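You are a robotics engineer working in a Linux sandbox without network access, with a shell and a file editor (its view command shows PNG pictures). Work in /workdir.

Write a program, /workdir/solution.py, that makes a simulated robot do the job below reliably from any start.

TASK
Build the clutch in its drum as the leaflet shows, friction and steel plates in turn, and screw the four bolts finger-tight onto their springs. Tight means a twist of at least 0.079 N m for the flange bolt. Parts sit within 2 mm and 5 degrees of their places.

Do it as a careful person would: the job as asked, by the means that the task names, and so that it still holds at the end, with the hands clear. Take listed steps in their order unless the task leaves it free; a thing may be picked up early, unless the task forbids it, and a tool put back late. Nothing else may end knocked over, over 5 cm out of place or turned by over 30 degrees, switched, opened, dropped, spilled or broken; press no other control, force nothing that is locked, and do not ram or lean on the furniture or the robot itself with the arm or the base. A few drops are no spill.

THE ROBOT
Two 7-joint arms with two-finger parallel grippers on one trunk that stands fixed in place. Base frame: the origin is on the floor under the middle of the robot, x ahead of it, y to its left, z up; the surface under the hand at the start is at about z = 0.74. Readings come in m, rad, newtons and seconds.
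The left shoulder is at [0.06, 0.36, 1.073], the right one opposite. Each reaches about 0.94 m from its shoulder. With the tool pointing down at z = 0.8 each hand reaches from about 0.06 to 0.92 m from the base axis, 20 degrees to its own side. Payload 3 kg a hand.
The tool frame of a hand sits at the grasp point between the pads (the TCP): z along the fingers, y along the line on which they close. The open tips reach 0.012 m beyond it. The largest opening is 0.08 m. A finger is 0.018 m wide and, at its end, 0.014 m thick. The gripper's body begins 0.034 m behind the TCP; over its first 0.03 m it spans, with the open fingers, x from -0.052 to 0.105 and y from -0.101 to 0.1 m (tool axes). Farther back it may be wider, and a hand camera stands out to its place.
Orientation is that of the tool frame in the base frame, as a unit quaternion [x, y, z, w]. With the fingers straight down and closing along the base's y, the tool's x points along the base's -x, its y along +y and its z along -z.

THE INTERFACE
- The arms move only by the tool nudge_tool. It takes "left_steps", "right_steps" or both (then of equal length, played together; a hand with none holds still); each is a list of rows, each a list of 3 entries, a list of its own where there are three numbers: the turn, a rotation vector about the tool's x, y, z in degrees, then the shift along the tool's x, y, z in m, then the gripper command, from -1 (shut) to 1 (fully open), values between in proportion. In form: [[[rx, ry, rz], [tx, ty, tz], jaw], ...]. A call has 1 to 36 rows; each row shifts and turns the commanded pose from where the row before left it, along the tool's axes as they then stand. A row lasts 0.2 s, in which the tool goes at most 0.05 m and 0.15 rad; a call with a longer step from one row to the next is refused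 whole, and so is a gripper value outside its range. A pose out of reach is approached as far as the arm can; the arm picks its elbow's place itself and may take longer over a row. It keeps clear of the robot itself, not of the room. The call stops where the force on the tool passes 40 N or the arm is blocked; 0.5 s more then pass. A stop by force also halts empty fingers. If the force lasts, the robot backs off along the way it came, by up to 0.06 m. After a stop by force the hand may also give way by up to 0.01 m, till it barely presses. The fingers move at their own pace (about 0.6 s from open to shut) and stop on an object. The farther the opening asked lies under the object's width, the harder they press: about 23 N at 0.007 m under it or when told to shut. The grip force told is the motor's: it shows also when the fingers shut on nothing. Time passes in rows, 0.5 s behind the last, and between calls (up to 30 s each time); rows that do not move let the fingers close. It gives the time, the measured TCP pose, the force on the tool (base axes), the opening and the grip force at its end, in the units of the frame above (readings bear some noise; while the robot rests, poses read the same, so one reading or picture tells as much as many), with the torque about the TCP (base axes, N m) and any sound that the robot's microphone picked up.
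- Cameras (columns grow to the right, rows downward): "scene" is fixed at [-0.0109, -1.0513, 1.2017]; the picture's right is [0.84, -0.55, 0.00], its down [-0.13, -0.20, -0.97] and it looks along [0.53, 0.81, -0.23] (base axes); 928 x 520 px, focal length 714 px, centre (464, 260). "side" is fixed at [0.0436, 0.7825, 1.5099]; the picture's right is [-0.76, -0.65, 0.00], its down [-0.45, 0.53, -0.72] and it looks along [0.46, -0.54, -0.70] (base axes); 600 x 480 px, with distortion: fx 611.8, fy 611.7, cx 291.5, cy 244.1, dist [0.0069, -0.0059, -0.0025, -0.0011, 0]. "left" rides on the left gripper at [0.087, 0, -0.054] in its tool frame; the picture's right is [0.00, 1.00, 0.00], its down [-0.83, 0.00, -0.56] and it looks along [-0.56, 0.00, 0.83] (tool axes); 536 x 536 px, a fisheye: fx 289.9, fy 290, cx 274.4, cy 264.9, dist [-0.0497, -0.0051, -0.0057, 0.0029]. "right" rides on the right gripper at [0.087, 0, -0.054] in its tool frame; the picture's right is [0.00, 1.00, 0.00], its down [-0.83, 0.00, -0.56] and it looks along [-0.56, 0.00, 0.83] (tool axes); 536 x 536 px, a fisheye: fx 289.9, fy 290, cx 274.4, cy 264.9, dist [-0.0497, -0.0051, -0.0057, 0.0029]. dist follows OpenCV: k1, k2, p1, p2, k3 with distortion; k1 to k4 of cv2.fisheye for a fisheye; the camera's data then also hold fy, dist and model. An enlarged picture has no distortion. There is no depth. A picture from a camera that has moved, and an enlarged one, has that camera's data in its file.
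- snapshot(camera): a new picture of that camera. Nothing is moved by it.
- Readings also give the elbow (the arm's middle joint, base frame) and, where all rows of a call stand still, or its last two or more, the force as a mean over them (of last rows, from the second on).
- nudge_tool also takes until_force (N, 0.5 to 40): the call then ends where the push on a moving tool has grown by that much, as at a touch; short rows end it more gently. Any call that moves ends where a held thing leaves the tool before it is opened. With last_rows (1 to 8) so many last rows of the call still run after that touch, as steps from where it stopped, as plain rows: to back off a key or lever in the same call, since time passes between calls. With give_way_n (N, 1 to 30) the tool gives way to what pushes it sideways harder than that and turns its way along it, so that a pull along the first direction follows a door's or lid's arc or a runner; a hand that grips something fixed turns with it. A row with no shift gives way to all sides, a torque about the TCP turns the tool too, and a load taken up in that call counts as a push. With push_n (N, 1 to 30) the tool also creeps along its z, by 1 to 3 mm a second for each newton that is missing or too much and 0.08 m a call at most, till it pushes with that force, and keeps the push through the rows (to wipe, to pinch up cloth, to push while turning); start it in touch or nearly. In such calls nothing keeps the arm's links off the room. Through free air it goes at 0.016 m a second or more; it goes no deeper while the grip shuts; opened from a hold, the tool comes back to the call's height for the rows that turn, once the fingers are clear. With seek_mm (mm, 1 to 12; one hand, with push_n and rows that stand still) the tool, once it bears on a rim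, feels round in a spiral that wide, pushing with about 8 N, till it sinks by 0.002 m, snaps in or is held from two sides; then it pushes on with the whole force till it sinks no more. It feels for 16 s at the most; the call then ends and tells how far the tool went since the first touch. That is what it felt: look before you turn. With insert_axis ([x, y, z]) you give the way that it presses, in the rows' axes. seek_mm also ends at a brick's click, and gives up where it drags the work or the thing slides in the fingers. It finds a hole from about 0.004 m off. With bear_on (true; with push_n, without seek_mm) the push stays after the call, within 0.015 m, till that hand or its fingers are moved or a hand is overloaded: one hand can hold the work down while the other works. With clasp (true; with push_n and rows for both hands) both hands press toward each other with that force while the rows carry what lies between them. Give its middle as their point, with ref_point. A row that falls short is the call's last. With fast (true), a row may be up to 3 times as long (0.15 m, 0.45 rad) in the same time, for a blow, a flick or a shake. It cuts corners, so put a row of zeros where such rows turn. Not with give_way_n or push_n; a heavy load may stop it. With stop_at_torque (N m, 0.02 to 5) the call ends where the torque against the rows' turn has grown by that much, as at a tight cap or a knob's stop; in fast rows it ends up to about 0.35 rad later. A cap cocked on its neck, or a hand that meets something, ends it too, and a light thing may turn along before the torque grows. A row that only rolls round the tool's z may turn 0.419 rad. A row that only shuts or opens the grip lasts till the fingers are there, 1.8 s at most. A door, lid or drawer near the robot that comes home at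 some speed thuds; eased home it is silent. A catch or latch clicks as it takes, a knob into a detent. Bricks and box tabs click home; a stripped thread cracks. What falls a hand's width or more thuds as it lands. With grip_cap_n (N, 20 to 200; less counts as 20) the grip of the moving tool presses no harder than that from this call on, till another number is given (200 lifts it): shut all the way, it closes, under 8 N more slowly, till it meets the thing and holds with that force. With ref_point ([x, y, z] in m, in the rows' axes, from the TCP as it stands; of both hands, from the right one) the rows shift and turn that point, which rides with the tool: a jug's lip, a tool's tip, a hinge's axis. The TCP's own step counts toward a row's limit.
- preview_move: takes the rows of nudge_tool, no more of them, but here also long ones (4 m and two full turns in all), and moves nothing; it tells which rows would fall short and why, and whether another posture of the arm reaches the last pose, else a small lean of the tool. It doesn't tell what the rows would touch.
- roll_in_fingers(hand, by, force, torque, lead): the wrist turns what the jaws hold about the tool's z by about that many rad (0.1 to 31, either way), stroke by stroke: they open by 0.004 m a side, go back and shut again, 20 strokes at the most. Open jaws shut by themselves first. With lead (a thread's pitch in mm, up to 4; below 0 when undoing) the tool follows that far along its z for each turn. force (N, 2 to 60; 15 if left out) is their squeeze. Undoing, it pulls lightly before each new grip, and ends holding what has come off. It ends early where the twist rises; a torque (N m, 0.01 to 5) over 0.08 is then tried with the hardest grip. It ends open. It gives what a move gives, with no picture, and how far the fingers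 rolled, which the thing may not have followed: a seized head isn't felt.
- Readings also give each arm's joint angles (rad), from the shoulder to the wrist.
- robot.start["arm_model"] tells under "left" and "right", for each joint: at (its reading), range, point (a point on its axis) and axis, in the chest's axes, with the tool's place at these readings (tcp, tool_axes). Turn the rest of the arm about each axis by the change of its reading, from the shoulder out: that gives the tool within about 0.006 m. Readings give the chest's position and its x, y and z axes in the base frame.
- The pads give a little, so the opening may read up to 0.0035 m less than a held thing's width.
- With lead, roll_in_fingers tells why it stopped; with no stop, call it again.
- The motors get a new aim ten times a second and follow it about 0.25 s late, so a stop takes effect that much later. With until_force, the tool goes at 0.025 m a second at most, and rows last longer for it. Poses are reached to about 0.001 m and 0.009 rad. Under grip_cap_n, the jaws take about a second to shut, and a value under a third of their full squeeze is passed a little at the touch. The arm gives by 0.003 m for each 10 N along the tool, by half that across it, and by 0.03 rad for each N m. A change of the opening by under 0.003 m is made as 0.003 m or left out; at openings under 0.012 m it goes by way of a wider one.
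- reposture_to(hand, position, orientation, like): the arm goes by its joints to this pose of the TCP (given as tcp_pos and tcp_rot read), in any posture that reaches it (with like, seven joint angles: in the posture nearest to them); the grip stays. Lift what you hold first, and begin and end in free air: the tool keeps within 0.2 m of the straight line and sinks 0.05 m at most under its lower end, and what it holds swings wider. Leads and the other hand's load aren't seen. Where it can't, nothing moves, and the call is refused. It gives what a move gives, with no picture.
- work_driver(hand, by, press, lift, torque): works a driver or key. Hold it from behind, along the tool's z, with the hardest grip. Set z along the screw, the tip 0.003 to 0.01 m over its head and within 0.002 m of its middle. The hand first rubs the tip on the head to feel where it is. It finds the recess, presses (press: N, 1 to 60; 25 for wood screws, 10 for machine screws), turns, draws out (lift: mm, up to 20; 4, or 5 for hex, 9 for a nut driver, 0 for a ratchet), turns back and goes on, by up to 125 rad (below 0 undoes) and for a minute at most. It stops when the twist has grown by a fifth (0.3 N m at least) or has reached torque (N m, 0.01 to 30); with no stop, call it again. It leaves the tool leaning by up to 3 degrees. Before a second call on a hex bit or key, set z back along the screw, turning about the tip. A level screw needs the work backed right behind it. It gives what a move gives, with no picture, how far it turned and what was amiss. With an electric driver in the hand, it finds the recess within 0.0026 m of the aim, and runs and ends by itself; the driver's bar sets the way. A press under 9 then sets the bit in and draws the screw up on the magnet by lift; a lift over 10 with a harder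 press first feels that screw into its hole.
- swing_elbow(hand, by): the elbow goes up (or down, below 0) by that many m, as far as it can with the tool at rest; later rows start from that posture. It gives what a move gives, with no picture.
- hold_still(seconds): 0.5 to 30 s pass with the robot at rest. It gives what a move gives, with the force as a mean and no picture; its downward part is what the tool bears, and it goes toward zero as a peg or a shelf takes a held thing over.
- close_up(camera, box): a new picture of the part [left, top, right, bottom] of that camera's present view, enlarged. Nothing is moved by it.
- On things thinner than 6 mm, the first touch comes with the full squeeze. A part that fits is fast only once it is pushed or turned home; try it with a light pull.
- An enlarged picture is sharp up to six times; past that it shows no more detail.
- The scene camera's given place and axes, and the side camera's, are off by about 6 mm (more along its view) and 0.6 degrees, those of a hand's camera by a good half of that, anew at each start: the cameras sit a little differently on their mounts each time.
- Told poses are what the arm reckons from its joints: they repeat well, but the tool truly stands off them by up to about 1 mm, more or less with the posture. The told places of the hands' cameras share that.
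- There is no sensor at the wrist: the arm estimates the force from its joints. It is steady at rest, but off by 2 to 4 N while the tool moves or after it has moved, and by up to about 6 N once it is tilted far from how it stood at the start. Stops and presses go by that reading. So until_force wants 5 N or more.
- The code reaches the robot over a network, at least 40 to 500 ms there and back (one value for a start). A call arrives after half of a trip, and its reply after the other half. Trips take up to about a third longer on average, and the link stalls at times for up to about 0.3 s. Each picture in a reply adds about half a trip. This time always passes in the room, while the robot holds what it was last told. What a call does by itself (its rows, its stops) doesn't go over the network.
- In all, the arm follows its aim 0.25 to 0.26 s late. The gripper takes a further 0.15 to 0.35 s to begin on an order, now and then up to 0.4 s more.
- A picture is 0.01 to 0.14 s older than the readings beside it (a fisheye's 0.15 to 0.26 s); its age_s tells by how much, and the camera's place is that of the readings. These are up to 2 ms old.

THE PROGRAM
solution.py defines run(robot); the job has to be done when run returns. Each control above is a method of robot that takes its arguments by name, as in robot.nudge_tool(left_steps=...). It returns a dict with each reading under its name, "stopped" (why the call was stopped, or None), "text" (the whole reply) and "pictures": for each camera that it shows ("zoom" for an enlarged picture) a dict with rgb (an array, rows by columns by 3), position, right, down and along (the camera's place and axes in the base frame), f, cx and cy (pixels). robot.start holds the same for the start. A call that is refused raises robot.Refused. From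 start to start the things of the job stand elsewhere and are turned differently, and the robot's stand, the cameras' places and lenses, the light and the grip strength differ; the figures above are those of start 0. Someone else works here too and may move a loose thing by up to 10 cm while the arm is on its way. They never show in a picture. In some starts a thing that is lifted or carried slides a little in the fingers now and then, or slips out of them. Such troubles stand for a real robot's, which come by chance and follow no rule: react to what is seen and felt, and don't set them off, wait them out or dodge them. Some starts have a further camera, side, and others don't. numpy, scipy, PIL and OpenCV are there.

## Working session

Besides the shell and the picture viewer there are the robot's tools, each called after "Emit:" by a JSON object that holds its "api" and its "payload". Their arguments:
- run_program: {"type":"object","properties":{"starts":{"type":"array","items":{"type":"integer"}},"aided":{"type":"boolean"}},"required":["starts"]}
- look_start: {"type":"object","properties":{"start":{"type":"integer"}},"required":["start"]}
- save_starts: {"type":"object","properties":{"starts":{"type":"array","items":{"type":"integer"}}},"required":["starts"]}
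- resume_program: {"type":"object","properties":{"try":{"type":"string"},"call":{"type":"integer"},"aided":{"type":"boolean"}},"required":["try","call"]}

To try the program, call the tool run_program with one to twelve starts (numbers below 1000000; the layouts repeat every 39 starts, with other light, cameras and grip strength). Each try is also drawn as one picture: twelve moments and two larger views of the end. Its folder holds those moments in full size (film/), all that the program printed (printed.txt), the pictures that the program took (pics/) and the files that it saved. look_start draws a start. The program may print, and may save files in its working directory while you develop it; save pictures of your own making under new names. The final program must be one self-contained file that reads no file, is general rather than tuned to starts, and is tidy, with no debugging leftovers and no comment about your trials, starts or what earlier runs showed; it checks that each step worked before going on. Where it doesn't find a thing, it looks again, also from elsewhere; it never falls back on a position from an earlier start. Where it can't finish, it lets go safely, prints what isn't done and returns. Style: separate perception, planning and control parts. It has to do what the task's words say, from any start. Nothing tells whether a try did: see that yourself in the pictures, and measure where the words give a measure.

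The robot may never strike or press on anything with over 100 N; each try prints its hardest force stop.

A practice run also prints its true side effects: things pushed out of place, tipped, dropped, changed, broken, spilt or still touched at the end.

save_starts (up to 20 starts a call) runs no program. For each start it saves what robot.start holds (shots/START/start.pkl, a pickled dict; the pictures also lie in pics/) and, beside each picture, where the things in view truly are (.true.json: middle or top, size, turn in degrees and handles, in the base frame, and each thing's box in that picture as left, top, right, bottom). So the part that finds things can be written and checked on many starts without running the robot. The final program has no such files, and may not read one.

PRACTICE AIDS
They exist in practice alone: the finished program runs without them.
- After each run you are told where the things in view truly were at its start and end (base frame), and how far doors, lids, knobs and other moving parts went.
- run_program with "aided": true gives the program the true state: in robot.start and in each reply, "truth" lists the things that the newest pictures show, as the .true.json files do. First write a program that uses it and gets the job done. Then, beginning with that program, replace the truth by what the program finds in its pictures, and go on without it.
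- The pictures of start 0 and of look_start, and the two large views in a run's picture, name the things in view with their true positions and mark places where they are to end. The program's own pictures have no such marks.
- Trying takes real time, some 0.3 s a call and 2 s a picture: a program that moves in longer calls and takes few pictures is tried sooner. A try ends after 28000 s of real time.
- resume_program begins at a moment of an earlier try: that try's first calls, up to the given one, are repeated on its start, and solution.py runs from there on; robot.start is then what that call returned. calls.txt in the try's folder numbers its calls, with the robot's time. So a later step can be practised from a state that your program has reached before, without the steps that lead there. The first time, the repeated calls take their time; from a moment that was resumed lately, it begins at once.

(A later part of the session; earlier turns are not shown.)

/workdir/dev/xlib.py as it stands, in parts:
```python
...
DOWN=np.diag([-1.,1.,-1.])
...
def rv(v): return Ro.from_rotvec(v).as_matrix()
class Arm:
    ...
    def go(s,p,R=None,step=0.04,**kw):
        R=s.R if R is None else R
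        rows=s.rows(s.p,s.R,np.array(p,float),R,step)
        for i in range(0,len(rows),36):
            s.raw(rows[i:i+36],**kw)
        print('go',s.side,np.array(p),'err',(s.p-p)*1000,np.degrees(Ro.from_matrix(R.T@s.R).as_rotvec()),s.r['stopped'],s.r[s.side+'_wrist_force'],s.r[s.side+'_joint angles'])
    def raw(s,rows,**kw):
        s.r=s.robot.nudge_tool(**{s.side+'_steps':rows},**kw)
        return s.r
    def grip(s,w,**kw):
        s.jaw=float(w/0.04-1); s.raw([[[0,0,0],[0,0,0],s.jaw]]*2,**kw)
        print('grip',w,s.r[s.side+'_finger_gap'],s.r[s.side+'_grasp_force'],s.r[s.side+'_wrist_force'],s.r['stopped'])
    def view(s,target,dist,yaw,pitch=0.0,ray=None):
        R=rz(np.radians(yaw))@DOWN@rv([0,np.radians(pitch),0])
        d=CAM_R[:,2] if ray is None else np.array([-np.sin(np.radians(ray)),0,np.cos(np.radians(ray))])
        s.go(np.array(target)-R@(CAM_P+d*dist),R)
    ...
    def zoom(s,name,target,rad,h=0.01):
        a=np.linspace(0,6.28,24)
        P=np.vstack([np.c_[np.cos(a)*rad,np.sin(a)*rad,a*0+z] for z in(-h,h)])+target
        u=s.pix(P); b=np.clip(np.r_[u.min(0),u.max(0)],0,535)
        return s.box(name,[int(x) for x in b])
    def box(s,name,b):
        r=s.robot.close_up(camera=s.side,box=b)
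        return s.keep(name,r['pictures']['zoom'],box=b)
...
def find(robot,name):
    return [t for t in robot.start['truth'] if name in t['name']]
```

View /tmp/a.png

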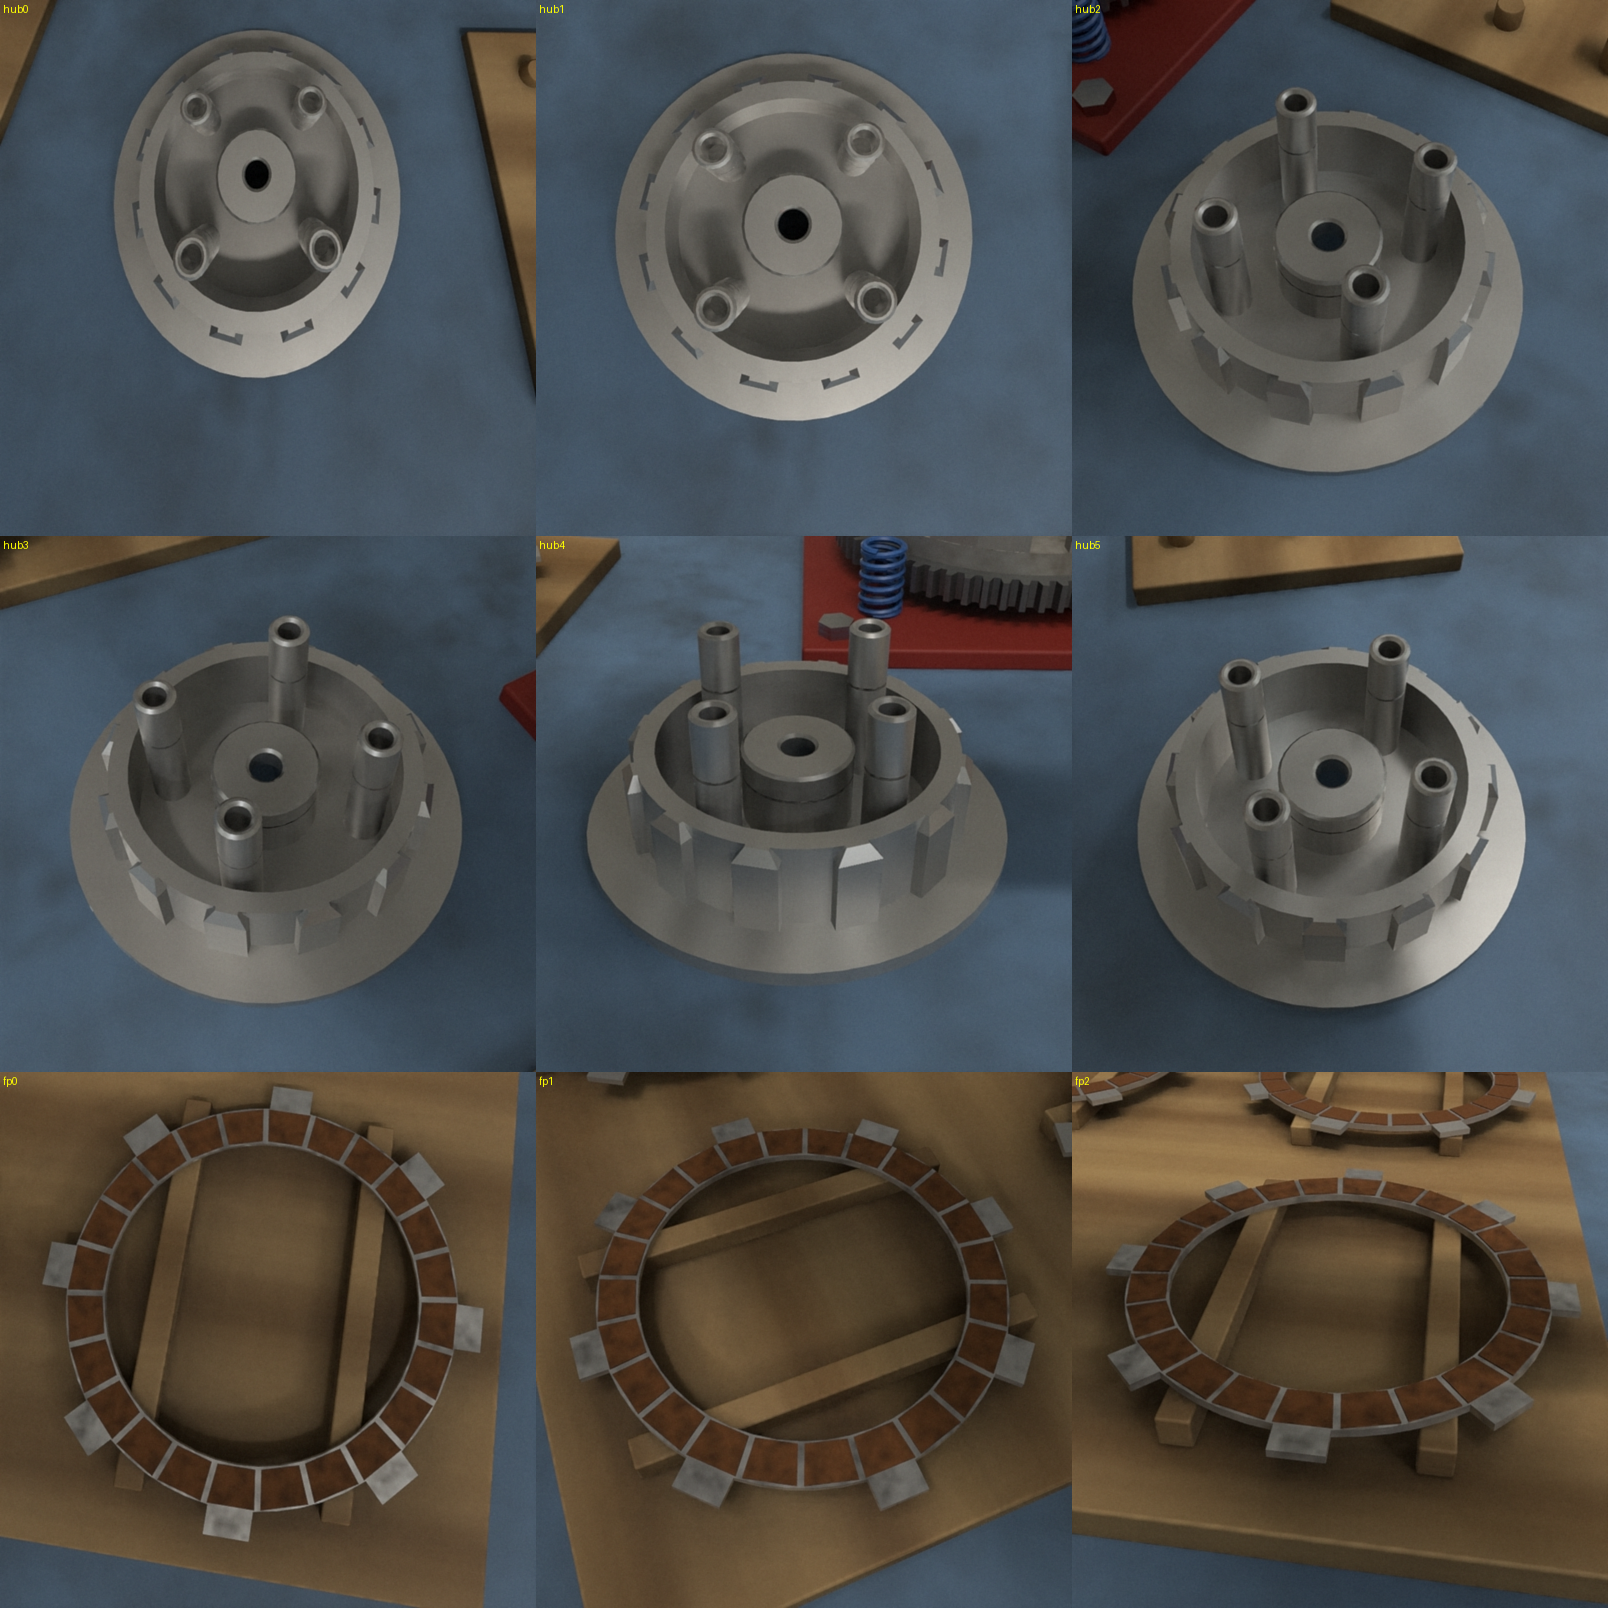

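View /tmp/b.png

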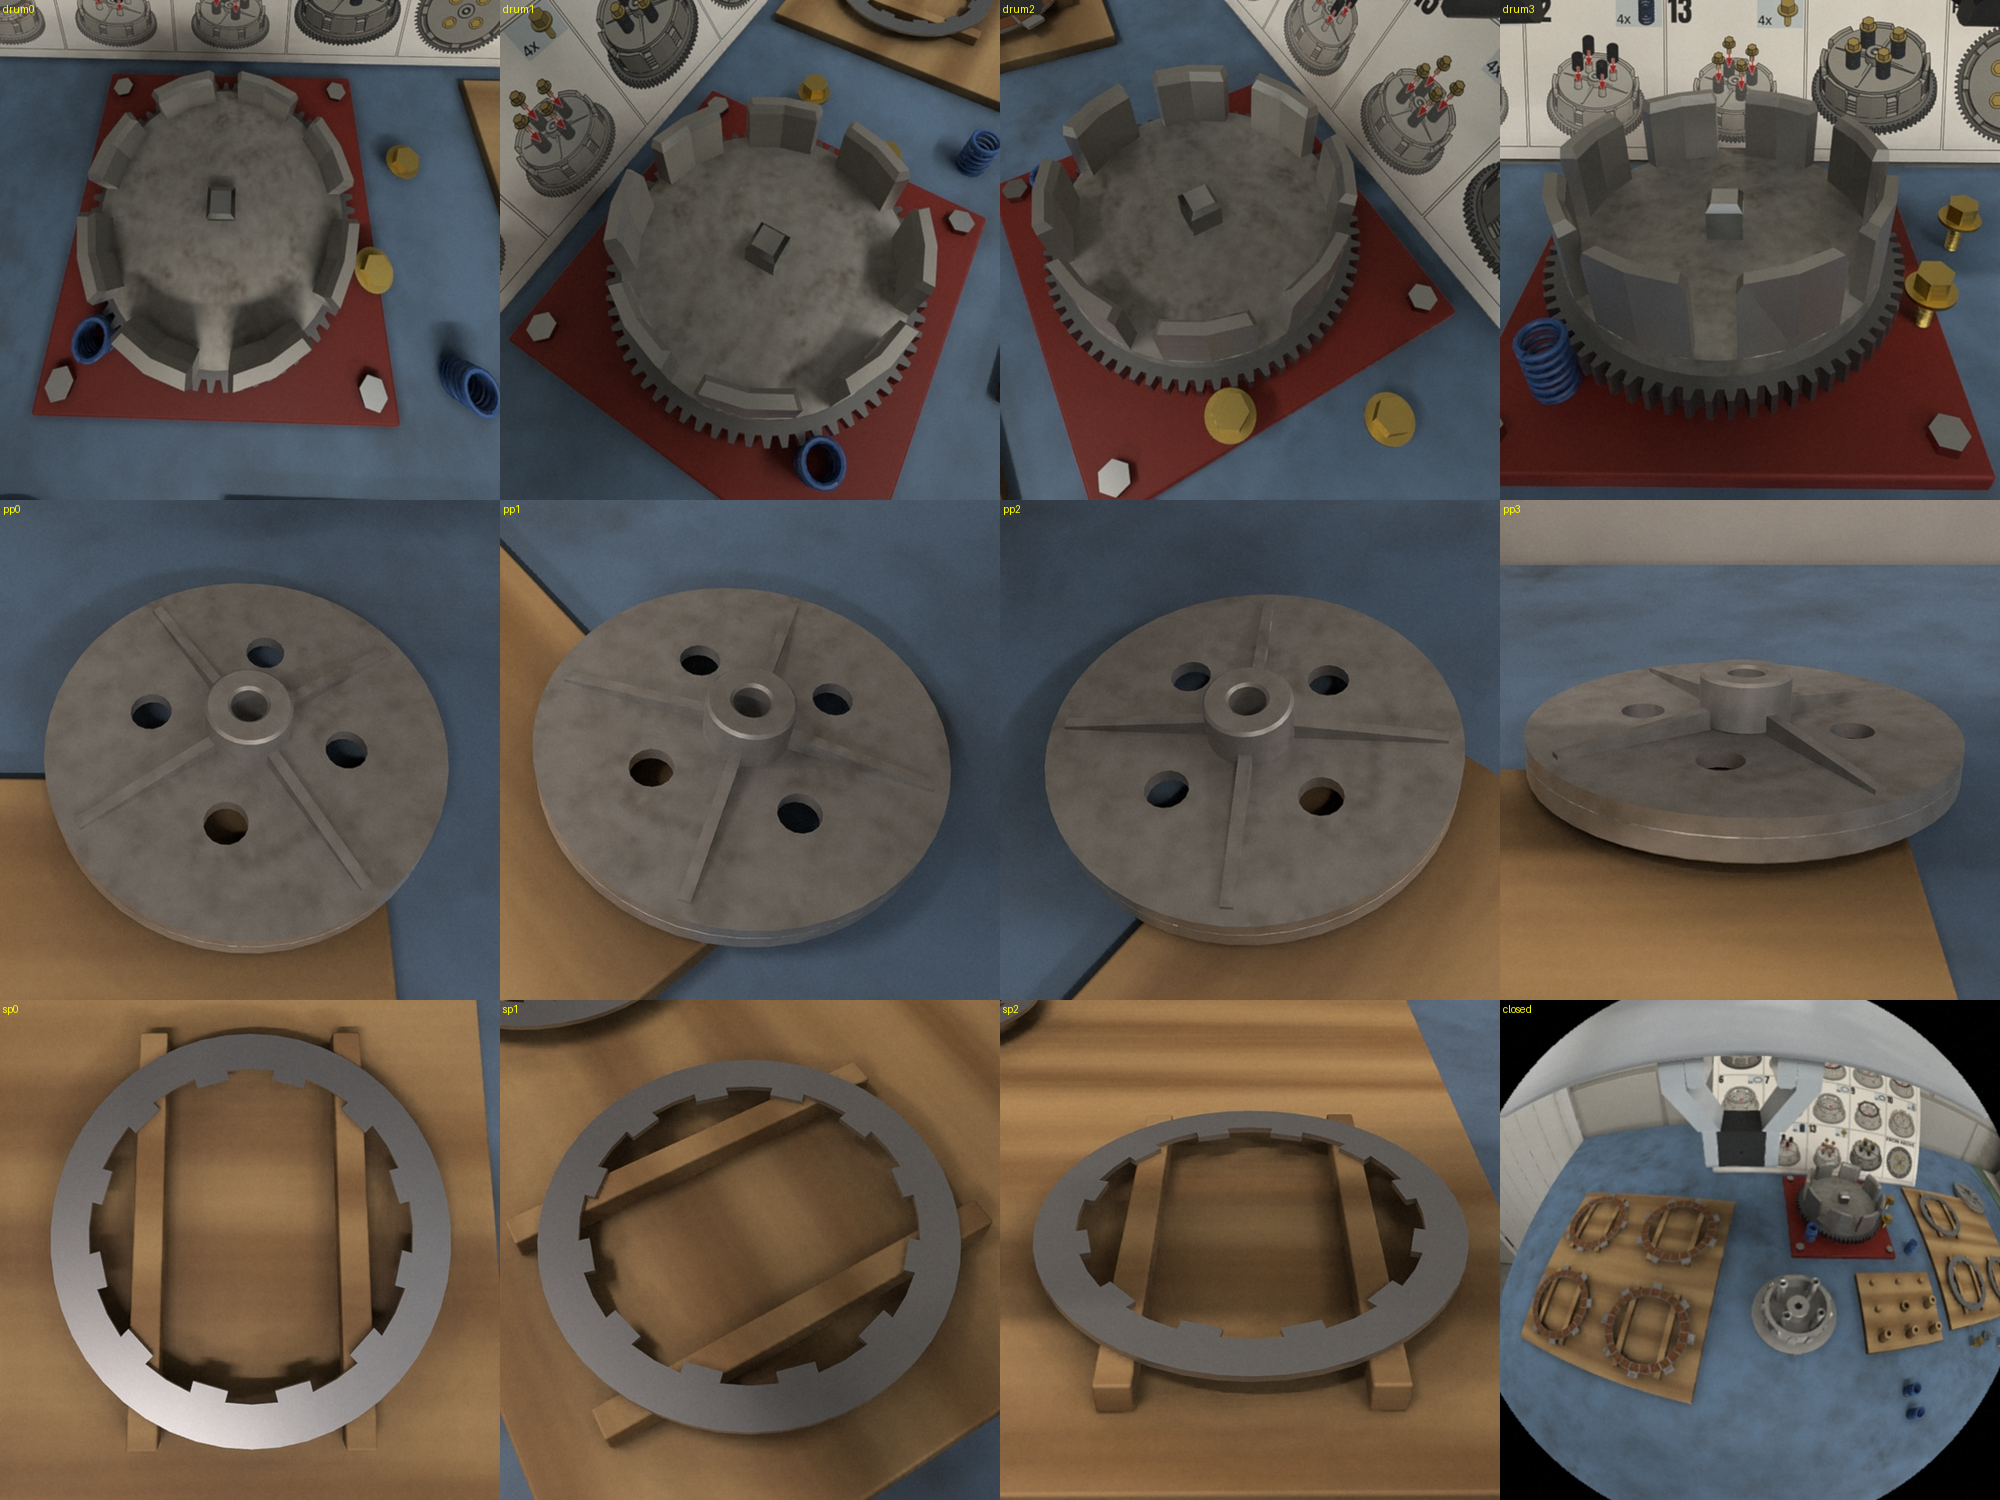

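View /tmp/c.png

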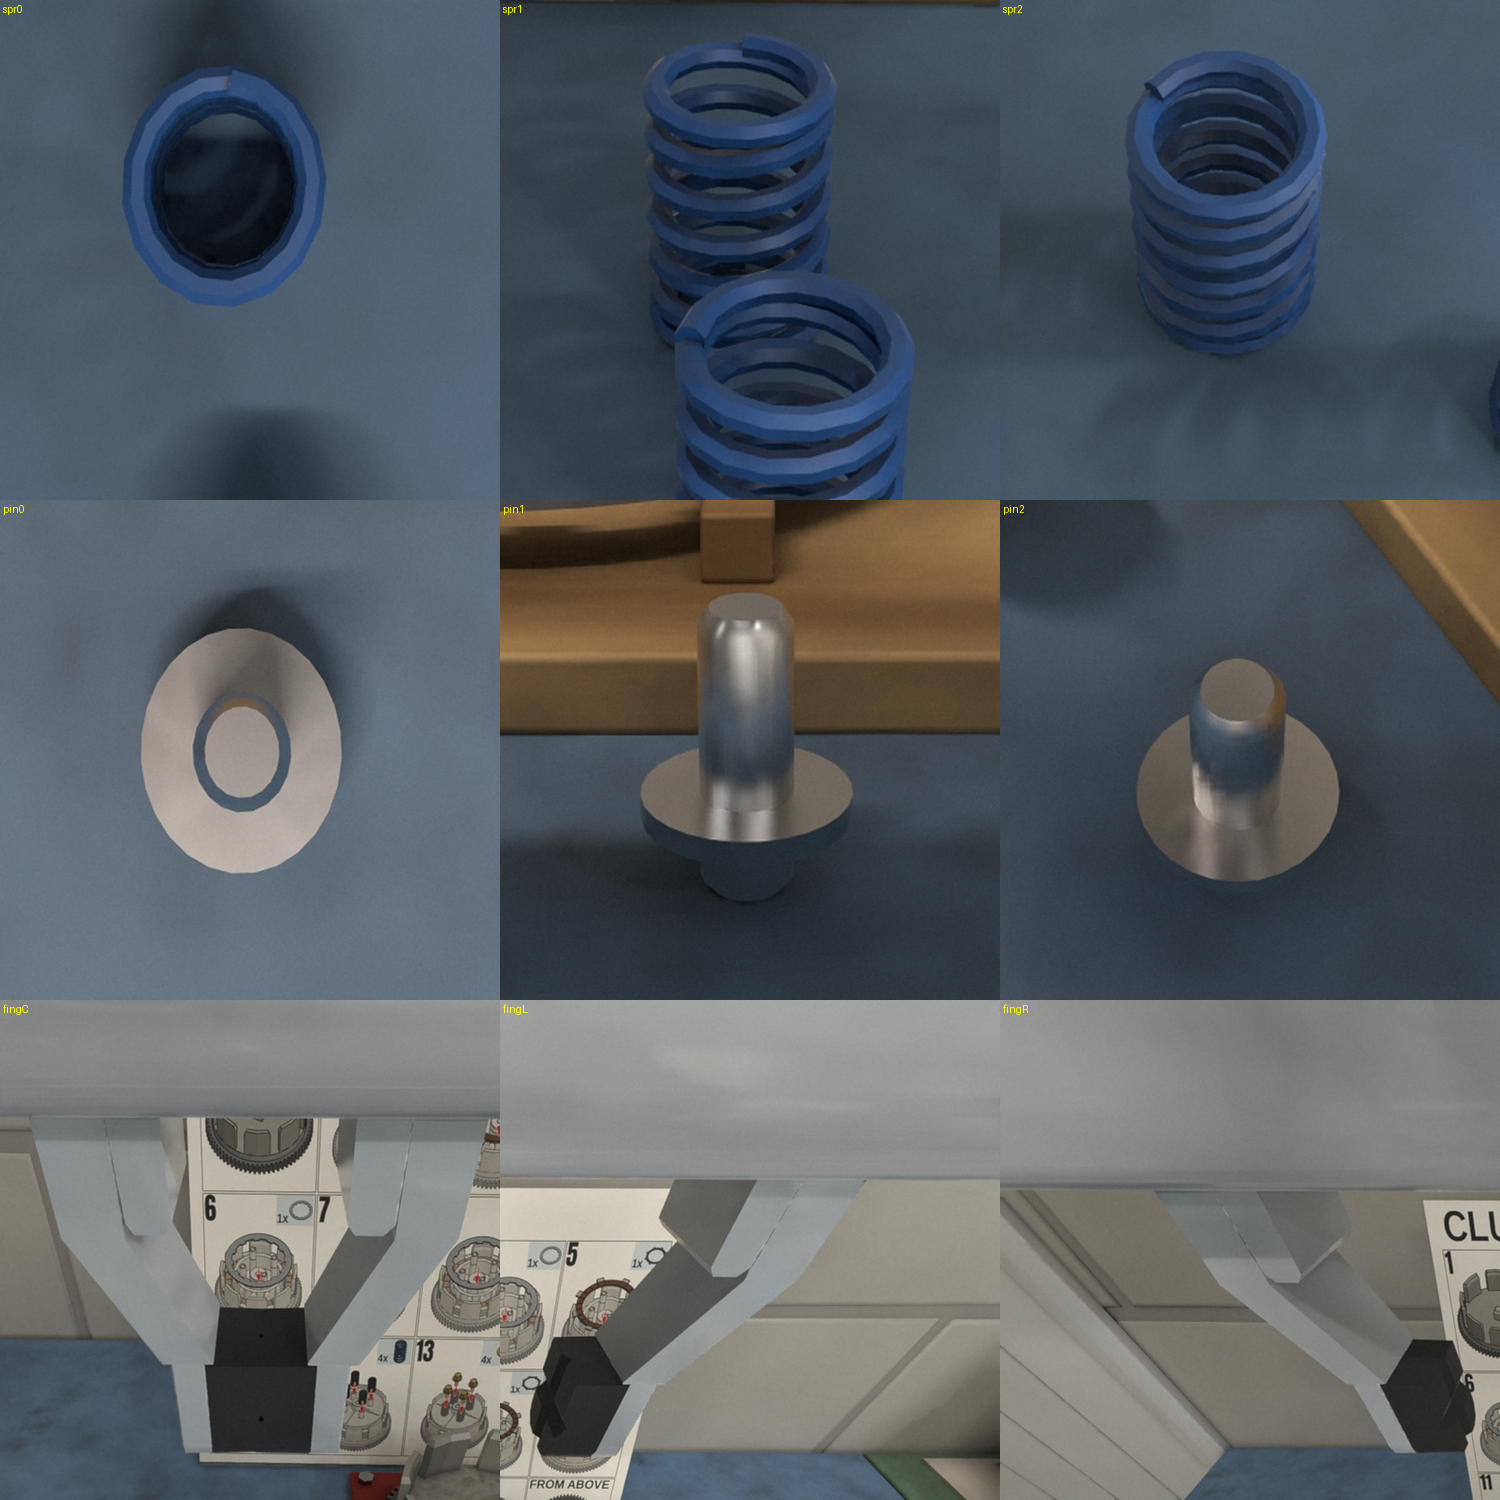

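```bash
cd /workdir && cat > dev/x2.py <<'E'
import time
def run(robot):
    t0=time.time()
    for side,name in(('left','friction'),('right','steel')):
        A=Arm(robot,side); A.r=robot.hold_still(seconds=0.5)
        sg=1 if side=='left' else -1
        P=np.array(sorted(find(robot,name),key=lambda t:t['centre'][0]+abs(abs(t['centre'][1])-0.3))[0]['centre'])
        A.go([0.36,0.3*sg,0.86],DOWN@rv([0,0.3,0]))
        A.box(side+'_f0a',[60,330,200,470]); A.box(side+'_f0b',[350,330,490,470])
        if side=='left': A.box('pad',[115,335,195,415])
        A.grip(0.04); A.box(side+'_f1',[130,325,420,500])
        A.grip(0.0); A.box(side+'_f2',[185,330,365,510]); A.grip(0.08)
        for i,(yaw,pitch,d) in enumerate([(0,20,.2),(0,-20,.2),(-50,0,.16),(-100,0,.2),(-50,10,.3),(50,-10,.28),(100,10,.18)]):
            A.view(P,d,yaw,pitch,25); A.zoom(f'{side}_v{i}',P,0.066,0.005)
        if side=='left':
            for k in range(14):
                d=[[0,0,0],[0,0,0],[.0003,0,0],[.0003,0,0],[.0003,0,0],[-.0003,0,0],[-.0003,0,0],[-.0003,0,0],[0,.001,0],[0,-.001,0],[0,0,.01],[0,0,-.01],[0,0,0],[0,0,0]][k]
                p,R=A.p,A.R
                A.raw([[[0,0,0],d,1]]*(1 if k<13 else 8)); print(d,R.T@(A.p-p)*1000,np.degrees(Ro.from_matrix(R.T@A.R).as_rotvec()),A.r['left_wrist_force'],A.r['time'])
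        A.go([0.45,0.35*sg,1.0],DOWN)
    print(time.time()-t0)
E
cat dev/xlib.py dev/x2.py > solution.py
```

```text
(no output)
```

Emit:
{"api": "run_program", "payload": {"starts": [0,1,2,3], "aided": true}}

```text
start 0: the program ran to its end; ended at 83 s after 63 calls; force stops 0; side effects: none; picture: runs/005_start0/film.png
truly, at the start (base frame, m): splined hub middle [0.581, 0.235, 0.763], turned -86.0 degrees; brown friction plate middle [0.547, 0.416, 0.758], turned -97.0 degrees; steel plate middle [0.606, -0.085, 0.758], turned -85.0 degrees; brown friction plate middle [0.566, 0.562, 0.758], turned -83.0 degrees; steel plate middle [0.606, -0.225, 0.758], turned -75.0 degrees; brown friction plate middle [0.697, 0.396, 0.758], turned -69.0 degrees; steel plate middle [0.758, -0.085, 0.758], turned -65.0 degrees; brown friction plate middle [0.716, 0.543, 0.758], turned -55.0 degrees; webbed pressure plate middle [0.843, -0.26, 0.758], turned -146.0 degrees; lifter pin middle [0.503, -0.114, 0.753], turned 84.0 degrees; blue spring middle [0.693, 0.206, 0.761], turned 157.0 degrees; blue spring middle [0.425, 0.083, 0.753], turned 82.0 degrees; blue spring middle [0.678, 0.032, 0.753], turned -164.0 degrees; blue spring middle [0.459, 0.087, 0.753], turned -3.0 degrees; flange bolt middle [0.774, 0.044, 0.754], turned 100.0 degrees; flange bolt middle [0.721, 0.073, 0.762], turned 90.0 degrees
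truly, at the end (base frame, m): splined hub middle [0.581, 0.235, 0.763], turned -86.0 degrees; brown friction plate middle [0.547, 0.416, 0.758], turned -97.0 degrees; steel plate middle [0.606, -0.085, 0.758], turned -85.0 degrees; brown friction plate middle [0.566, 0.562, 0.758], turned -83.0 degrees; steel plate middle [0.606, -0.225, 0.758], turned -75.0 degrees; brown friction plate middle [0.697, 0.396, 0.758], turned -69.0 degrees; steel plate middle [0.758, -0.085, 0.758], turned -65.0 degrees; brown friction plate middle [0.716, 0.543, 0.758], turned -55.0 degrees; webbed pressure plate middle [0.843, -0.26, 0.758], turned -146.0 degrees; lifter pin middle [0.503, -0.114, 0.753], turned 84.0 degrees; blue spring middle [0.693, 0.206, 0.761], turned 157.0 degrees; blue spring middle [0.425, 0.083, 0.753], turned 82.0 degrees; blue spring middle [0.678, 0.032, 0.753], turned -164.0 degrees; blue spring middle [0.459, 0.087, 0.753], turned -3.0 degrees; flange bolt middle [0.774, 0.044, 0.754], turned 100.0 degrees; flange bolt middle [0.721, 0.073, 0.762], turned 90.0 degrees
. 0. 0.] [0. 0. 0.] [-1.9, -1.3, 0.8] 35.0
[0.0003, 0, 0] [ 0.5203 -0.722   0.0895] [0. 0. 0.] [-1.4, -1.8, 0.0] 36.1
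[-0.0003, 0, 0] [-0.0802 -0.0167 -0.1153] [0. 0. 0.] [-1.2, -2.0, 0.1] 37.1
[-0.0003, 0, 0] [0.0802 0.0167 0.1153] [0. 0. 0.] [-1.4, -1.9, 0.1] 38.1
[-0.0003, 0, 0] [-0.6647  0.4915 -0.2159] [0. 0. 0.] [-1.2, -1.7, -0.6] 39.1
[0, 0.001, 0] [0.0972 0.0167 0.0167] [0. 0. 0.] [-1.1, -1.6, -0.4] 40.0
[0, -0.001, 0] [0. 0. 0.] [0. 0. 0.] [-1.1, -1.6, -0.6] 41.1
[0, 0, 0.01] [0.0079 0.677  9.4383] [0. 0. 0.] [0.3, -1.2, 0.9] 42.0
[0, 0, -0.01] [-0.4264 -0.859  -9.8148] [0.1609 0.0135 0.0138] [-0.9, -1.4, 0.3] 43.0
[0, 0, 0] [0.0637 0.1156 0.1122] [-0.1609 -0.0135 -0.0138] [-0.9, -1.6, 0.6] 44.0
[0, 0, 0] [0. 0. 0.] [0. 0. 0.] [-0.8, -1.5, 0.5] 46.3
go left [0.45 0.35 1.  ] err [-0.5 -0.4 -0.1] [-0.1146 -0.3438  0.2292] None [0.0, 0.6, 0.9] [-0.194, -0.398, 0.225, 2.674, 0.112, 0.853, -0.063]
go right [ 0.36 -0.3   0.86] err [-0.6  0.5 -0.4] [ 0.0962 -0.1669  0.1304] None [0.4, -1.5, -0.2] [0.093, -0.12, 0.093, 2.826, 0.094, 0.73, 0.106]
grip 0.04 0.04 0.1 [0.5, -1.6, -0.3] None
grip 0.0 0.0 18.1 [0.5, -1.6, -0.4] None
grip 0.08 0.0799 0.1 [0.5, -1.6, -0.4] None
go right [ 0.6516 -0.225   0.8772] err [-0.3798  0.4     0.1415] [0.2256 0.1487 0.0398] None [-0.7, 0.5, -1.3] [0.129, 0.604, 0.089, 1.672, 0.021, 1.211, 0.202]
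go right [ 0.5643 -0.225   0.8786] err [0.3775 0.1    0.1212] [-0.0398 -0.3944 -0.2257] None [0.8, 0.1, 0.6] [0.401, 0.208, -0.19, 2.515, -0.478, 0.082, 0.686]
go right [ 0.6182 -0.2395  0.8493] err [-0.0008 -0.6597 -0.2092] [-0.007   0.2562  0.0546] None [0.4, -0.2, -0.7] [0.297, 0.412, -0.084, 2.143, 0.066, 0.59, 1.038]
go right [ 0.6056 -0.227   0.8856] err [ 0.0606  0.3448 -0.4616] [0.     0.     0.3889] None [0.2, 0.3, -1.2] [0.482, 0.323, -0.241, 2.178, 0.124, 0.653, 1.906]
go right [ 0.6049 -0.2237  0.9799] err [-0.8161  0.1082 -0.0556] [ 0.0133 -0.2479 -0.2639] None [1.1, -0.1, -0.7] [0.318, 0.187, -0.117, 2.063, 0.208, 0.986, 0.949]
go right [ 0.5636 -0.2756  0.9495] err [ 0.2189 -0.4471  0.6837] [-0.1831  0.302  -0.2332] None [0.4, 1.0, 1.5] [0.202, 0.023, -0.052, 2.424, 0.213, 0.581, -0.899]
go right [ 0.6009 -0.1961  0.8639] err [ 0.9004  0.2742 -0.1445] [-0.1334 -0.3189  0.218 ] None [-0.7, -1.5, -0.2] [0.326, 0.38, -0.002, 2.135, -0.271, 0.674, -1.203]
go right [ 0.45 -0.35  1.  ] err [-0.6  0.6  0. ] [ 0.     -0.3438  0.3438] None [0.5, 0.3, -0.5] [0.19, -0.394, -0.166, 2.676, -0.086, 0.85, 0.098]
104.65390014648438

start 1: the program ran to its end; ended at 72 s after 63 calls; force stops 0; side effects: none; picture: runs/005_start1/film.png
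truly, at the start (base frame, m): splined hub middle [0.48, 0.226, 0.763], turned -4.0 degrees; brown friction plate middle [0.605, 0.399, 0.758], turned -95.0 degrees; steel plate middle [0.644, -0.126, 0.758], turned -82.0 degrees; brown friction plate middle [0.618, 0.546, 0.758], turned -81.0 degrees; steel plate middle [0.651, -0.267, 0.758], turned -72.0 degrees; brown friction plate middle [0.757, 0.386, 0.758], turned -67.0 degrees; steel plate middle [0.795, -0.118, 0.758], turned -62.0 degrees; brown friction plate middle [0.769, 0.534, 0.758], turned -53.0 degrees; webbed pressure plate middle [0.802, -0.289, 0.76], turned 114.0 degrees; lifter pin middle [0.854, 0.273, 0.753], turned -73.0 degrees; blue spring middle [0.434, 0.084, 0.753], turned 73.0 degrees; blue spring middle [0.511, 0.007, 0.753], turned 151.0 degrees; blue spring middle [0.855, -0.005, 0.753], turned 162.0 degrees; blue spring middle [0.758, 0.231, 0.761], turned 23.0 degrees; flange bolt middle [0.851, 0.053, 0.754], turned 22.0 degrees; flange bolt middle [0.657, 0.144, 0.763], turned -176.0 degrees
truly, at the end (base frame, m): splined hub middle [0.48, 0.226, 0.763], turned -4.0 degrees; brown friction plate middle [0.605, 0.399, 0.758], turned -95.0 degrees; steel plate middle [0.644, -0.126, 0.758], turned -82.0 degrees; brown friction plate middle [0.618, 0.546, 0.758], turned -81.0 degrees; steel plate middle [0.651, -0.267, 0.758], turned -72.0 degrees; brown friction plate middle [0.757, 0.386, 0.758], turned -67.0 degrees; steel plate middle [0.795, -0.118, 0.758], turned -62.0 degrees; brown friction plate middle [0.769, 0.534, 0.758], turned -53.0 degrees; webbed pressure plate middle [0.802, -0.289, 0.76], turned 114.0 degrees; lifter pin middle [0.854, 0.273, 0.753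], turned -73.0 degrees; blue spring middle [0.434, 0.084, 0.753], turned 73.0 degrees; blue spring middle [0.511, 0.007, 0.753], turned 151.0 degrees; blue spring middle [0.855, -0.005, 0.753], turned 162.0 degrees; blue spring middle [0.758, 0.231, 0.761], turned 23.0 degrees; flange bolt middle [0.851, 0.053, 0.754], turned 22.0 degrees; flange bolt middle [0.657, 0.144, 0.763], turned -176.0 degrees
 0. 0.] [0. 0. 0.] [-1.7, -3.4, 1.2] 29.8
[0.0003, 0, 0] [ 0.8441 -0.2548  0.15  ] [0. 0. 0.] [-1.7, -3.2, 1.2] 30.6
[-0.0003, 0, 0] [-0.1141  0.0811 -0.0202] [0. 0. 0.] [-1.7, -3.1, 1.1] 31.4
[-0.0003, 0, 0] [-0.7125  0.1738 -0.2282] [0. 0. 0.] [-1.5, -3.1, 1.5] 32.2
[-0.0003, 0, 0] [ 0.1141 -0.0811  0.0202] [0. 0. 0.] [-1.5, -3.3, 1.6] 33.1
[0, 0.001, 0] [0.1981 0.857  0.341 ] [0. 0. 0.] [-1.4, -2.7, 1.6] 33.9
[0, -0.001, 0] [-0.3744 -0.8917 -0.4741] [0. 0. 0.] [-1.3, -3.0, 2.0] 34.7
[0, 0, 0.01] [ 0.0716  0.3181 10.272 ] [0. 0. 0.] [-1.5, -1.0, 2.4] 35.5
[0, 0, -0.01] [ -0.311   -0.6656 -10.315 ] [0. 0. 0.] [-1.0, -0.5, 0.7] 36.4
[0, 0, 0] [0.0969 0.0174 0.0173] [0. 0. 0.] [-1.1, -0.5, 0.6] 37.2
[0, 0, 0] [0. 0. 0.] [0. 0. 0.] [-1.0, -0.5, 0.4] 39.4
go left [0.45 0.35 1.  ] err [ 0.2  0.1 -0.6] [0.1146 0.     0.3438] None [-0.4, -1.4, 0.5] [-0.093, -0.386, 0.12, 2.672, 0.061, 0.853, -0.026]
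go right [ 0.36 -0.3   0.86] err [-0.9  0.1  0.2] [-0.0962  0.0597 -0.1304] None [-0.8, 1.8, 0.1] [0.211, -0.12, -0.033, 2.824, 0.073, 0.737, 0.115]
grip 0.04 0.04 0.1 [-0.6, 2.0, -0.7] None
grip 0.0 0.0 24.5 [-0.6, 2.1, -0.7] None
grip 0.08 0.0799 0.1 [-0.6, 2.1, -0.7] None
go right [ 0.6966 -0.267   0.8772] err [ 0.5202 -0.4    -0.1585] [0.093  0.2816 0.1328] None [-2.2, -1.1, -0.6] [0.161, 0.724, -0.037, 1.461, 0.068, 1.309, 0.101]
go right [ 0.6093 -0.267   0.8786] err [-0.4225  0.2    -0.3788] [-0.2457 -0.1687 -0.0731] None [0.8, 2.2, 1.9] [0.328, 0.278, -0.166, 2.424, -0.122, 0.096, 0.293]
go right [ 0.6632 -0.2815  0.8493] err [ 0.9992 -0.0597 -0.0092] [-0.0484 -0.1038  0.1584] None [-0.6, -0.3, 0.1] [0.36, 0.508, -0.236, 1.993, 0.185, 0.658, 0.885]
go right [ 0.6506 -0.269   0.8856] err [-0.2394 -0.4552  0.1384] [-0.0736  0.0878  0.3009] None [-1.1, -0.6, -2.3] [0.548, 0.431, -0.408, 2.037, 0.255, 0.719, 1.731]
go right [ 0.6499 -0.2657  0.9799] err [ 0.1839 -0.2918 -0.5556] [ 0.0929 -0.1409 -0.6184] None [0.0, 1.8, -0.4] [0.365, 0.302, -0.264, 1.902, 0.251, 1.056, 0.836]
go right [ 0.6086 -0.3176  0.9495] err [-0.0811  1.0529  0.0837] [-0.0091  0.2473  0.0087] None [-0.4, 0.1, 0.1] [0.171, 0.127, -0.11, 2.283, 0.237, 0.627, -0.997]
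go right [ 0.6459 -0.2381  0.8639] err [ 0.5004 -0.1258  1.3555] [-0.046  -0.2326  0.0636] None [0.0, -0.1, 0.2] [0.344, 0.449, -0.113, 2.026, -0.192, 0.689, -1.353]
go right [ 0.45 -0.35  1.  ] err [-1.9  0.4 -1.4] [ 0.1146 -0.1146  0.3438] None [1.3, 0.4, 0.3] [0.272, -0.398, -0.25, 2.676, -0.131, 0.855, 0.134]
99.2182400226593

start 2: the program ran to its end; ended at 100 s after 63 calls; force stops 0; side effects: none; picture: runs/005_start2/film.png
truly, at the start (base frame, m): splined hub middle [0.606, 0.226, 0.763], turned -92.0 degrees; brown friction plate middle [0.639, 0.403, 0.758], turned -85.0 degrees; steel plate middle [0.629, -0.118, 0.758], turned -81.0 degrees; brown friction plate middle [0.627, 0.55, 0.758], turned -71.0 degrees; steel plate middle [0.639, -0.259, 0.758], turned -71.0 degrees; brown friction plate middle [0.791, 0.416, 0.758], turned -57.0 degrees; steel plate middle [0.781, -0.108, 0.758], turned -61.0 degrees; brown friction plate middle [0.778, 0.563, 0.758], turned -43.0 degrees; webbed pressure plate middle [0.828, -0.309, 0.759], turned -143.0 degrees; lifter pin middle [0.768, 0.022, 0.753], turned 101.0 degrees; blue spring middle [0.51, -0.029, 0.753], turned -22.0 degrees; blue spring middle [0.481, 0.137, 0.753], turned 15.0 degrees; blue spring middle [0.541, 0.032, 0.753], turned -140.0 degrees; blue spring middle [0.515, 0.174, 0.753], turned -178.0 degrees; flange bolt middle [0.745, 0.271, 0.754], turned -100.0 degrees; flange bolt middle [0.496, 0.025, 0.754], turned -142.0 degrees
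truly, at the end (base frame, m): splined hub middle [0.606, 0.226, 0.763], turned -92.0 degrees; brown friction plate middle [0.639, 0.403, 0.758], turned -85.0 degrees; steel plate middle [0.629, -0.118, 0.758], turned -81.0 degrees; brown friction plate middle [0.627, 0.55, 0.758], turned -71.0 degrees; steel plate middle [0.639, -0.259, 0.758], turned -71.0 degrees; brown friction plate middle [0.791, 0.416, 0.758], turned -57.0 degrees; steel plate middle [0.781, -0.108, 0.758], turned -61.0 degrees; brown friction plate middle [0.778, 0.563, 0.758], turned -43.0 degrees; webbed pressure plate middle [0.828, -0.309, 0.759], turned -143.0 degrees; lifter pin middle [0.768, 0.022, 0.753], turned 101.0 degrees; blue spring middle [0.51, -0.029, 0.753], turned -22.0 degrees; blue spring middle [0.481, 0.137, 0.753], turned 15.0 degrees; blue spring middle [0.541, 0.032, 0.753], turned -140.0 degrees; blue spring middle [0.515, 0.174, 0.753], turned -178.0 degrees; flange bolt middle [0.745, 0.271, 0.754], turned -100.0 degrees; flange bolt middle [0.496, 0.025, 0.754], turned -142.0 degrees
] 42.0
[0.0003, 0, 0] [ 1.0557 -0.1228 -0.0201] [0. 0. 0.] [1.6, -0.8, 0.8] 43.4
[-0.0003, 0, 0] [-0.097  -0.0172 -0.0169] [0. 0. 0.] [1.7, -1.1, 0.8] 44.7
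[-0.0003, 0, 0] [-1.2497  0.187  -0.1149] [0. 0. 0.] [1.9, -1.2, 0.7] 45.9
[-0.0003, 0, 0] [ 0.1141 -0.0813  0.0196] [0. 0. 0.] [1.6, -1.3, 0.6] 47.0
[0, 0.001, 0] [0.395  0.9895 0.2736] [-0.0139  0.001   0.1608] [2.2, -1.3, 0.5] 48.4
[0, -0.001, 0] [-0.3978 -0.9883 -0.2739] [0. 0. 0.] [1.7, -1.3, 0.3] 49.7
[0, 0, 0.01] [-0.3362  0.827   9.9911] [ 0.0873 -0.0736  0.0074] [1.1, -1.1, 1.6] 50.9
[0, 0, -0.01] [ 0.3019 -0.7269 -9.3851] [-0.0873  0.0736 -0.0074] [0.9, -2.1, 1.0] 52.0
[0, 0, 0] [-0.0004 -0.0987  0.1012] [ 0.0139 -0.001  -0.1608] [0.7, -2.3, 1.4] 53.2
[0, 0, 0] [0. 0. 0.] [0. 0. 0.] [1.0, -2.1, 1.1] 55.8
go left [0.45 0.35 1.  ] err [-1.1  0.1  0.2] [ 0.1146 -0.1146  0.4584] None [1.6, -0.8, -0.3] [-0.131, -0.393, 0.159, 2.674, 0.082, 0.855, -0.045]
go right [ 0.36 -0.3   0.86] err [-0.7 -0.1 -0.5] [-0.1647 -0.1669  0.3228] None [0.7, 0.7, 1.0] [0.14, -0.12, 0.04, 2.827, 0.089, 0.73, 0.108]
grip 0.04 0.0401 0.1 [0.6, 0.7, 1.0] None
grip 0.0 0.0 19.1 [0.4, 0.6, 1.0] None
grip 0.08 0.0796 0.1 [0.5, 0.7, 0.9] None
go right [ 0.6846 -0.259   0.8772] err [-0.3798  2.5    -0.5585] [ 0.1527  0.1687 -0.2059] None [-1.5, 1.3, 2.0] [0.127, 0.686, 0.028, 1.529, 0.035, 1.276, 0.133]
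go right [ 0.5973 -0.259   0.8786] err [ 0.4775 -0.5     0.3212] [-0.0597 -0.0359 -0.3385] None [1.2, 0.2, 1.6] [0.304, 0.255, -0.14, 2.45, -0.23, 0.096, 0.394]
go right [ 0.6512 -0.2735  0.8493] err [-0.8008 -0.0597 -0.4092] [-0.007   0.2562  0.3107] None [0.4, 0.1, 1.0] [0.307, 0.475, -0.164, 2.04, 0.131, 0.637, 0.934]
go right [ 0.6386 -0.261   0.8856] err [ 0.8606 -0.1552  0.0384] [-0.1755 -0.1473 -0.0219] None [1.5, 1.1, 1.7] [0.499, 0.396, -0.335, 2.077, 0.192, 0.695, 1.787]
go right [ 0.6379 -0.2577  0.9799] err [-0.2161 -0.3918 -0.2556] [-0.214   0.1086 -0.1309] None [1.0, 0.9, 1.3] [0.316, 0.265, -0.192, 1.951, 0.232, 1.033, 0.867]
go right [ 0.5966 -0.3096  0.9495] err [-0.1811  0.2529  0.1837] [-0.1677  0.0474  0.0226] None [1.9, 1.9, 1.4] [0.14, 0.098, -0.065, 2.325, 0.23, 0.611, -0.977]
go right [ 0.6339 -0.2301  0.8639] err [ 0.6004 -0.3258 -0.7445] [ 0.0803  0.4299 -0.1755] None [1.8, 0.9, 1.0] [0.311, 0.429, -0.059, 2.061, -0.25, 0.681, -1.293]
go right [ 0.45 -0.35  1.  ] err [-0.8  0.  -0.5] [-0.3438  0.2292  0.4584] None [1.1, 0.9, 1.3] [0.187, -0.389, -0.166, 2.672, -0.077, 0.859, 0.091]
119.04946374893188

start 3: the program ran to its end; ended at 71 s after 63 calls; force stops 0; side effects: none; picture: runs/005_start3/film.png
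truly, at the start (base frame, m): splined hub middle [0.618, 0.232, 0.763], turned -80.0 degrees; brown friction plate middle [0.654, 0.409, 0.758], turned -80.0 degrees; steel plate middle [0.621, -0.125, 0.758], turned -87.0 degrees; brown friction plate middle [0.629, 0.554, 0.758], turned -66.0 degrees; steel plate middle [0.617, -0.266, 0.758], turned -77.0 degrees; brown friction plate middle [0.804, 0.434, 0.758], turned -52.0 degrees; steel plate middle [0.772, -0.129, 0.758], turned -67.0 degrees; brown friction plate middle [0.779, 0.58, 0.758], turned -38.0 degrees; webbed pressure plate middle [0.832, -0.331, 0.758], turned -67.0 degrees; lifter pin middle [0.785, 0.031, 0.753], turned -112.0 degrees; blue spring middle [0.631, 0.063, 0.762], turned 172.0 degrees; blue spring middle [0.689, 0.176, 0.748], turned -94.0 degrees; blue spring middle [0.524, 0.051, 0.753], turned 3.0 degrees; blue spring middle [0.74, 0.223, 0.761], turned 53.0 degrees; flange bolt middle [0.527, 0.147, 0.754], turned 35.0 degrees; flange bolt middle [0.837, 0.227, 0.762], turned 28.0 degrees
truly, at the end (base frame, m): splined hub middle [0.618, 0.232, 0.763], turned -80.0 degrees; brown friction plate middle [0.654, 0.409, 0.758], turned -80.0 degrees; steel plate middle [0.621, -0.125, 0.758], turned -87.0 degrees; brown friction plate middle [0.629, 0.554, 0.758], turned -66.0 degrees; steel plate middle [0.617, -0.266, 0.758], turned -77.0 degrees; brown friction plate middle [0.804, 0.434, 0.758], turned -52.0 degrees; steel plate middle [0.772, -0.129, 0.758], turned -67.0 degrees; brown friction plate middle [0.779, 0.58, 0.758], turned -38.0 degrees; webbed pressure plate middle [0.832, -0.331, 0.758], turned -67.0 degrees; lifter pin middle [0.785, 0.031, 0.753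], turned -112.0 degrees; blue spring middle [0.631, 0.063, 0.762], turned 172.0 degrees; blue spring middle [0.689, 0.176, 0.748], turned -94.0 degrees; blue spring middle [0.524, 0.051, 0.753], turned 3.0 degrees; blue spring middle [0.74, 0.223, 0.761], turned 53.0 degrees; flange bolt middle [0.527, 0.147, 0.754], turned 35.0 degrees; flange bolt middle [0.837, 0.227, 0.762], turned 28.0 degrees
.] [0. 0. 0.] [0.7, -0.7, -0.1] 28.4
[0.0003, 0, 0] [0. 0. 0.] [0. 0. 0.] [0.6, -0.7, 0.0] 29.2
[0.0003, 0, 0] [0. 0. 0.] [0. 0. 0.] [0.7, -0.6, -0.1] 30.0
[-0.0003, 0, 0] [0. 0. 0.] [0. 0. 0.] [0.7, -0.7, -0.1] 30.8
[-0.0003, 0, 0] [0. 0. 0.] [0. 0. 0.] [0.7, -0.7, -0.1] 31.6
[-0.0003, 0, 0] [0. 0. 0.] [0. 0. 0.] [0.6, -0.6, 0.0] 32.4
[0, 0.001, 0] [-0.2319  0.968  -0.2433] [0. 0. 0.] [0.6, -1.1, -0.6] 33.1
[0, -0.001, 0] [-0.4535 -0.7763  0.4263] [0. 0. 0.] [0.5, -0.7, 0.3] 33.9
[0, 0, 0.01] [0.5652 0.189  9.9531] [0. 0. 0.] [0.4, -0.4, -0.1] 34.7
[0, 0, -0.01] [-0.1844  0.0938 -9.4788] [0. 0. 0.] [1.5, -1.3, -0.9] 35.5
[0, 0, 0] [ 0.2635 -0.0637 -0.2579] [0. 0. 0.] [1.2, -1.4, -0.3] 36.3
[0, 0, 0] [0. 0. 0.] [0. 0. 0.] [1.1, -1.3, -0.3] 38.5
go left [0.45 0.35 1.  ] err [-0.1  1.   0.5] [ 0.2292 -0.2292  0.2292] None [0.2, -0.8, -0.4] [-0.01, -0.387, 0.033, 2.674, 0.019, 0.852, 0.003]
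go right [ 0.36 -0.3   0.86] err [0.1 0.1 0.2] [ 0.0171 -0.0536 -0.1133] None [-2.7, 2.7, -0.9] [0.197, -0.117, -0.019, 2.822, 0.075, 0.733, 0.113]
grip 0.04 0.04 0.1 [-2.6, 2.5, -1.3] None
grip 0.0 0.0 24.3 [-2.7, 2.6, -1.2] None
grip 0.08 0.0794 0.0 [-2.6, 2.7, -1.3] None
go right [ 0.6626 -0.266   0.8772] err [ 0.4202 -0.7    -0.5585] [-0.1327  0.1487  0.0929] None [-0.9, -0.2, -1.0] [0.159, 0.616, -0.023, 1.649, 0.066, 1.225, 0.105]
go right [ 0.5753 -0.266   0.8786] err [-0.2225  0.4     0.7212] [ 0.0199 -0.1487  0.1128] None [-0.2, -0.2, -0.1] [0.374, 0.209, -0.215, 2.529, -0.243, 0.065, 0.412]
go right [ 0.6292 -0.2805  0.8493] err [-0.3008  0.1403 -0.7092] [0.2492 0.2632 0.0546] None [-1.6, 0.4, 0.7] [0.344, 0.429, -0.202, 2.122, 0.148, 0.609, 0.909]
go right [ 0.6166 -0.268   0.8856] err [ 0.5606 -0.7552 -0.4616] [-0.0878 -0.0737 -0.0956] None [0.7, -0.7, -0.4] [0.534, 0.342, -0.37, 2.166, 0.194, 0.661, 1.773]
go right [ 0.6159 -0.2647  0.9799] err [-0.3161  0.2082  0.9444] [ 0.0482 -0.1397 -0.108 ] None [-1.4, 0.9, -2.8] [0.372, 0.202, -0.25, 2.039, 0.229, 1.012, 0.862]
go right [ 0.5746 -0.3166  0.9495] err [-0.1811  0.6529 -0.9163] [ 0.1356 -0.063  -0.004 ] None [-1.5, -1.3, -0.8] [0.236, 0.04, -0.168, 2.403, 0.241, 0.586, -0.998]
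go right [ 0.6119 -0.2371  0.8639] err [ 0.0004 -0.0258  0.1555] [-0.3082 -0.0125  0.0406] None [-1.0, -0.5, 0.3] [0.412, 0.379, -0.164, 2.149, -0.188, 0.648, -1.333]
go right [ 0.45 -0.35  1.  ] err [-0.8 -0.7 -0.9] [-0.1146 -0.3438  0.2292] None [-0.4, 0.6, -0.6] [0.267, -0.398, -0.25, 2.676, -0.126, 0.852, 0.122]
98.07804703712463
```

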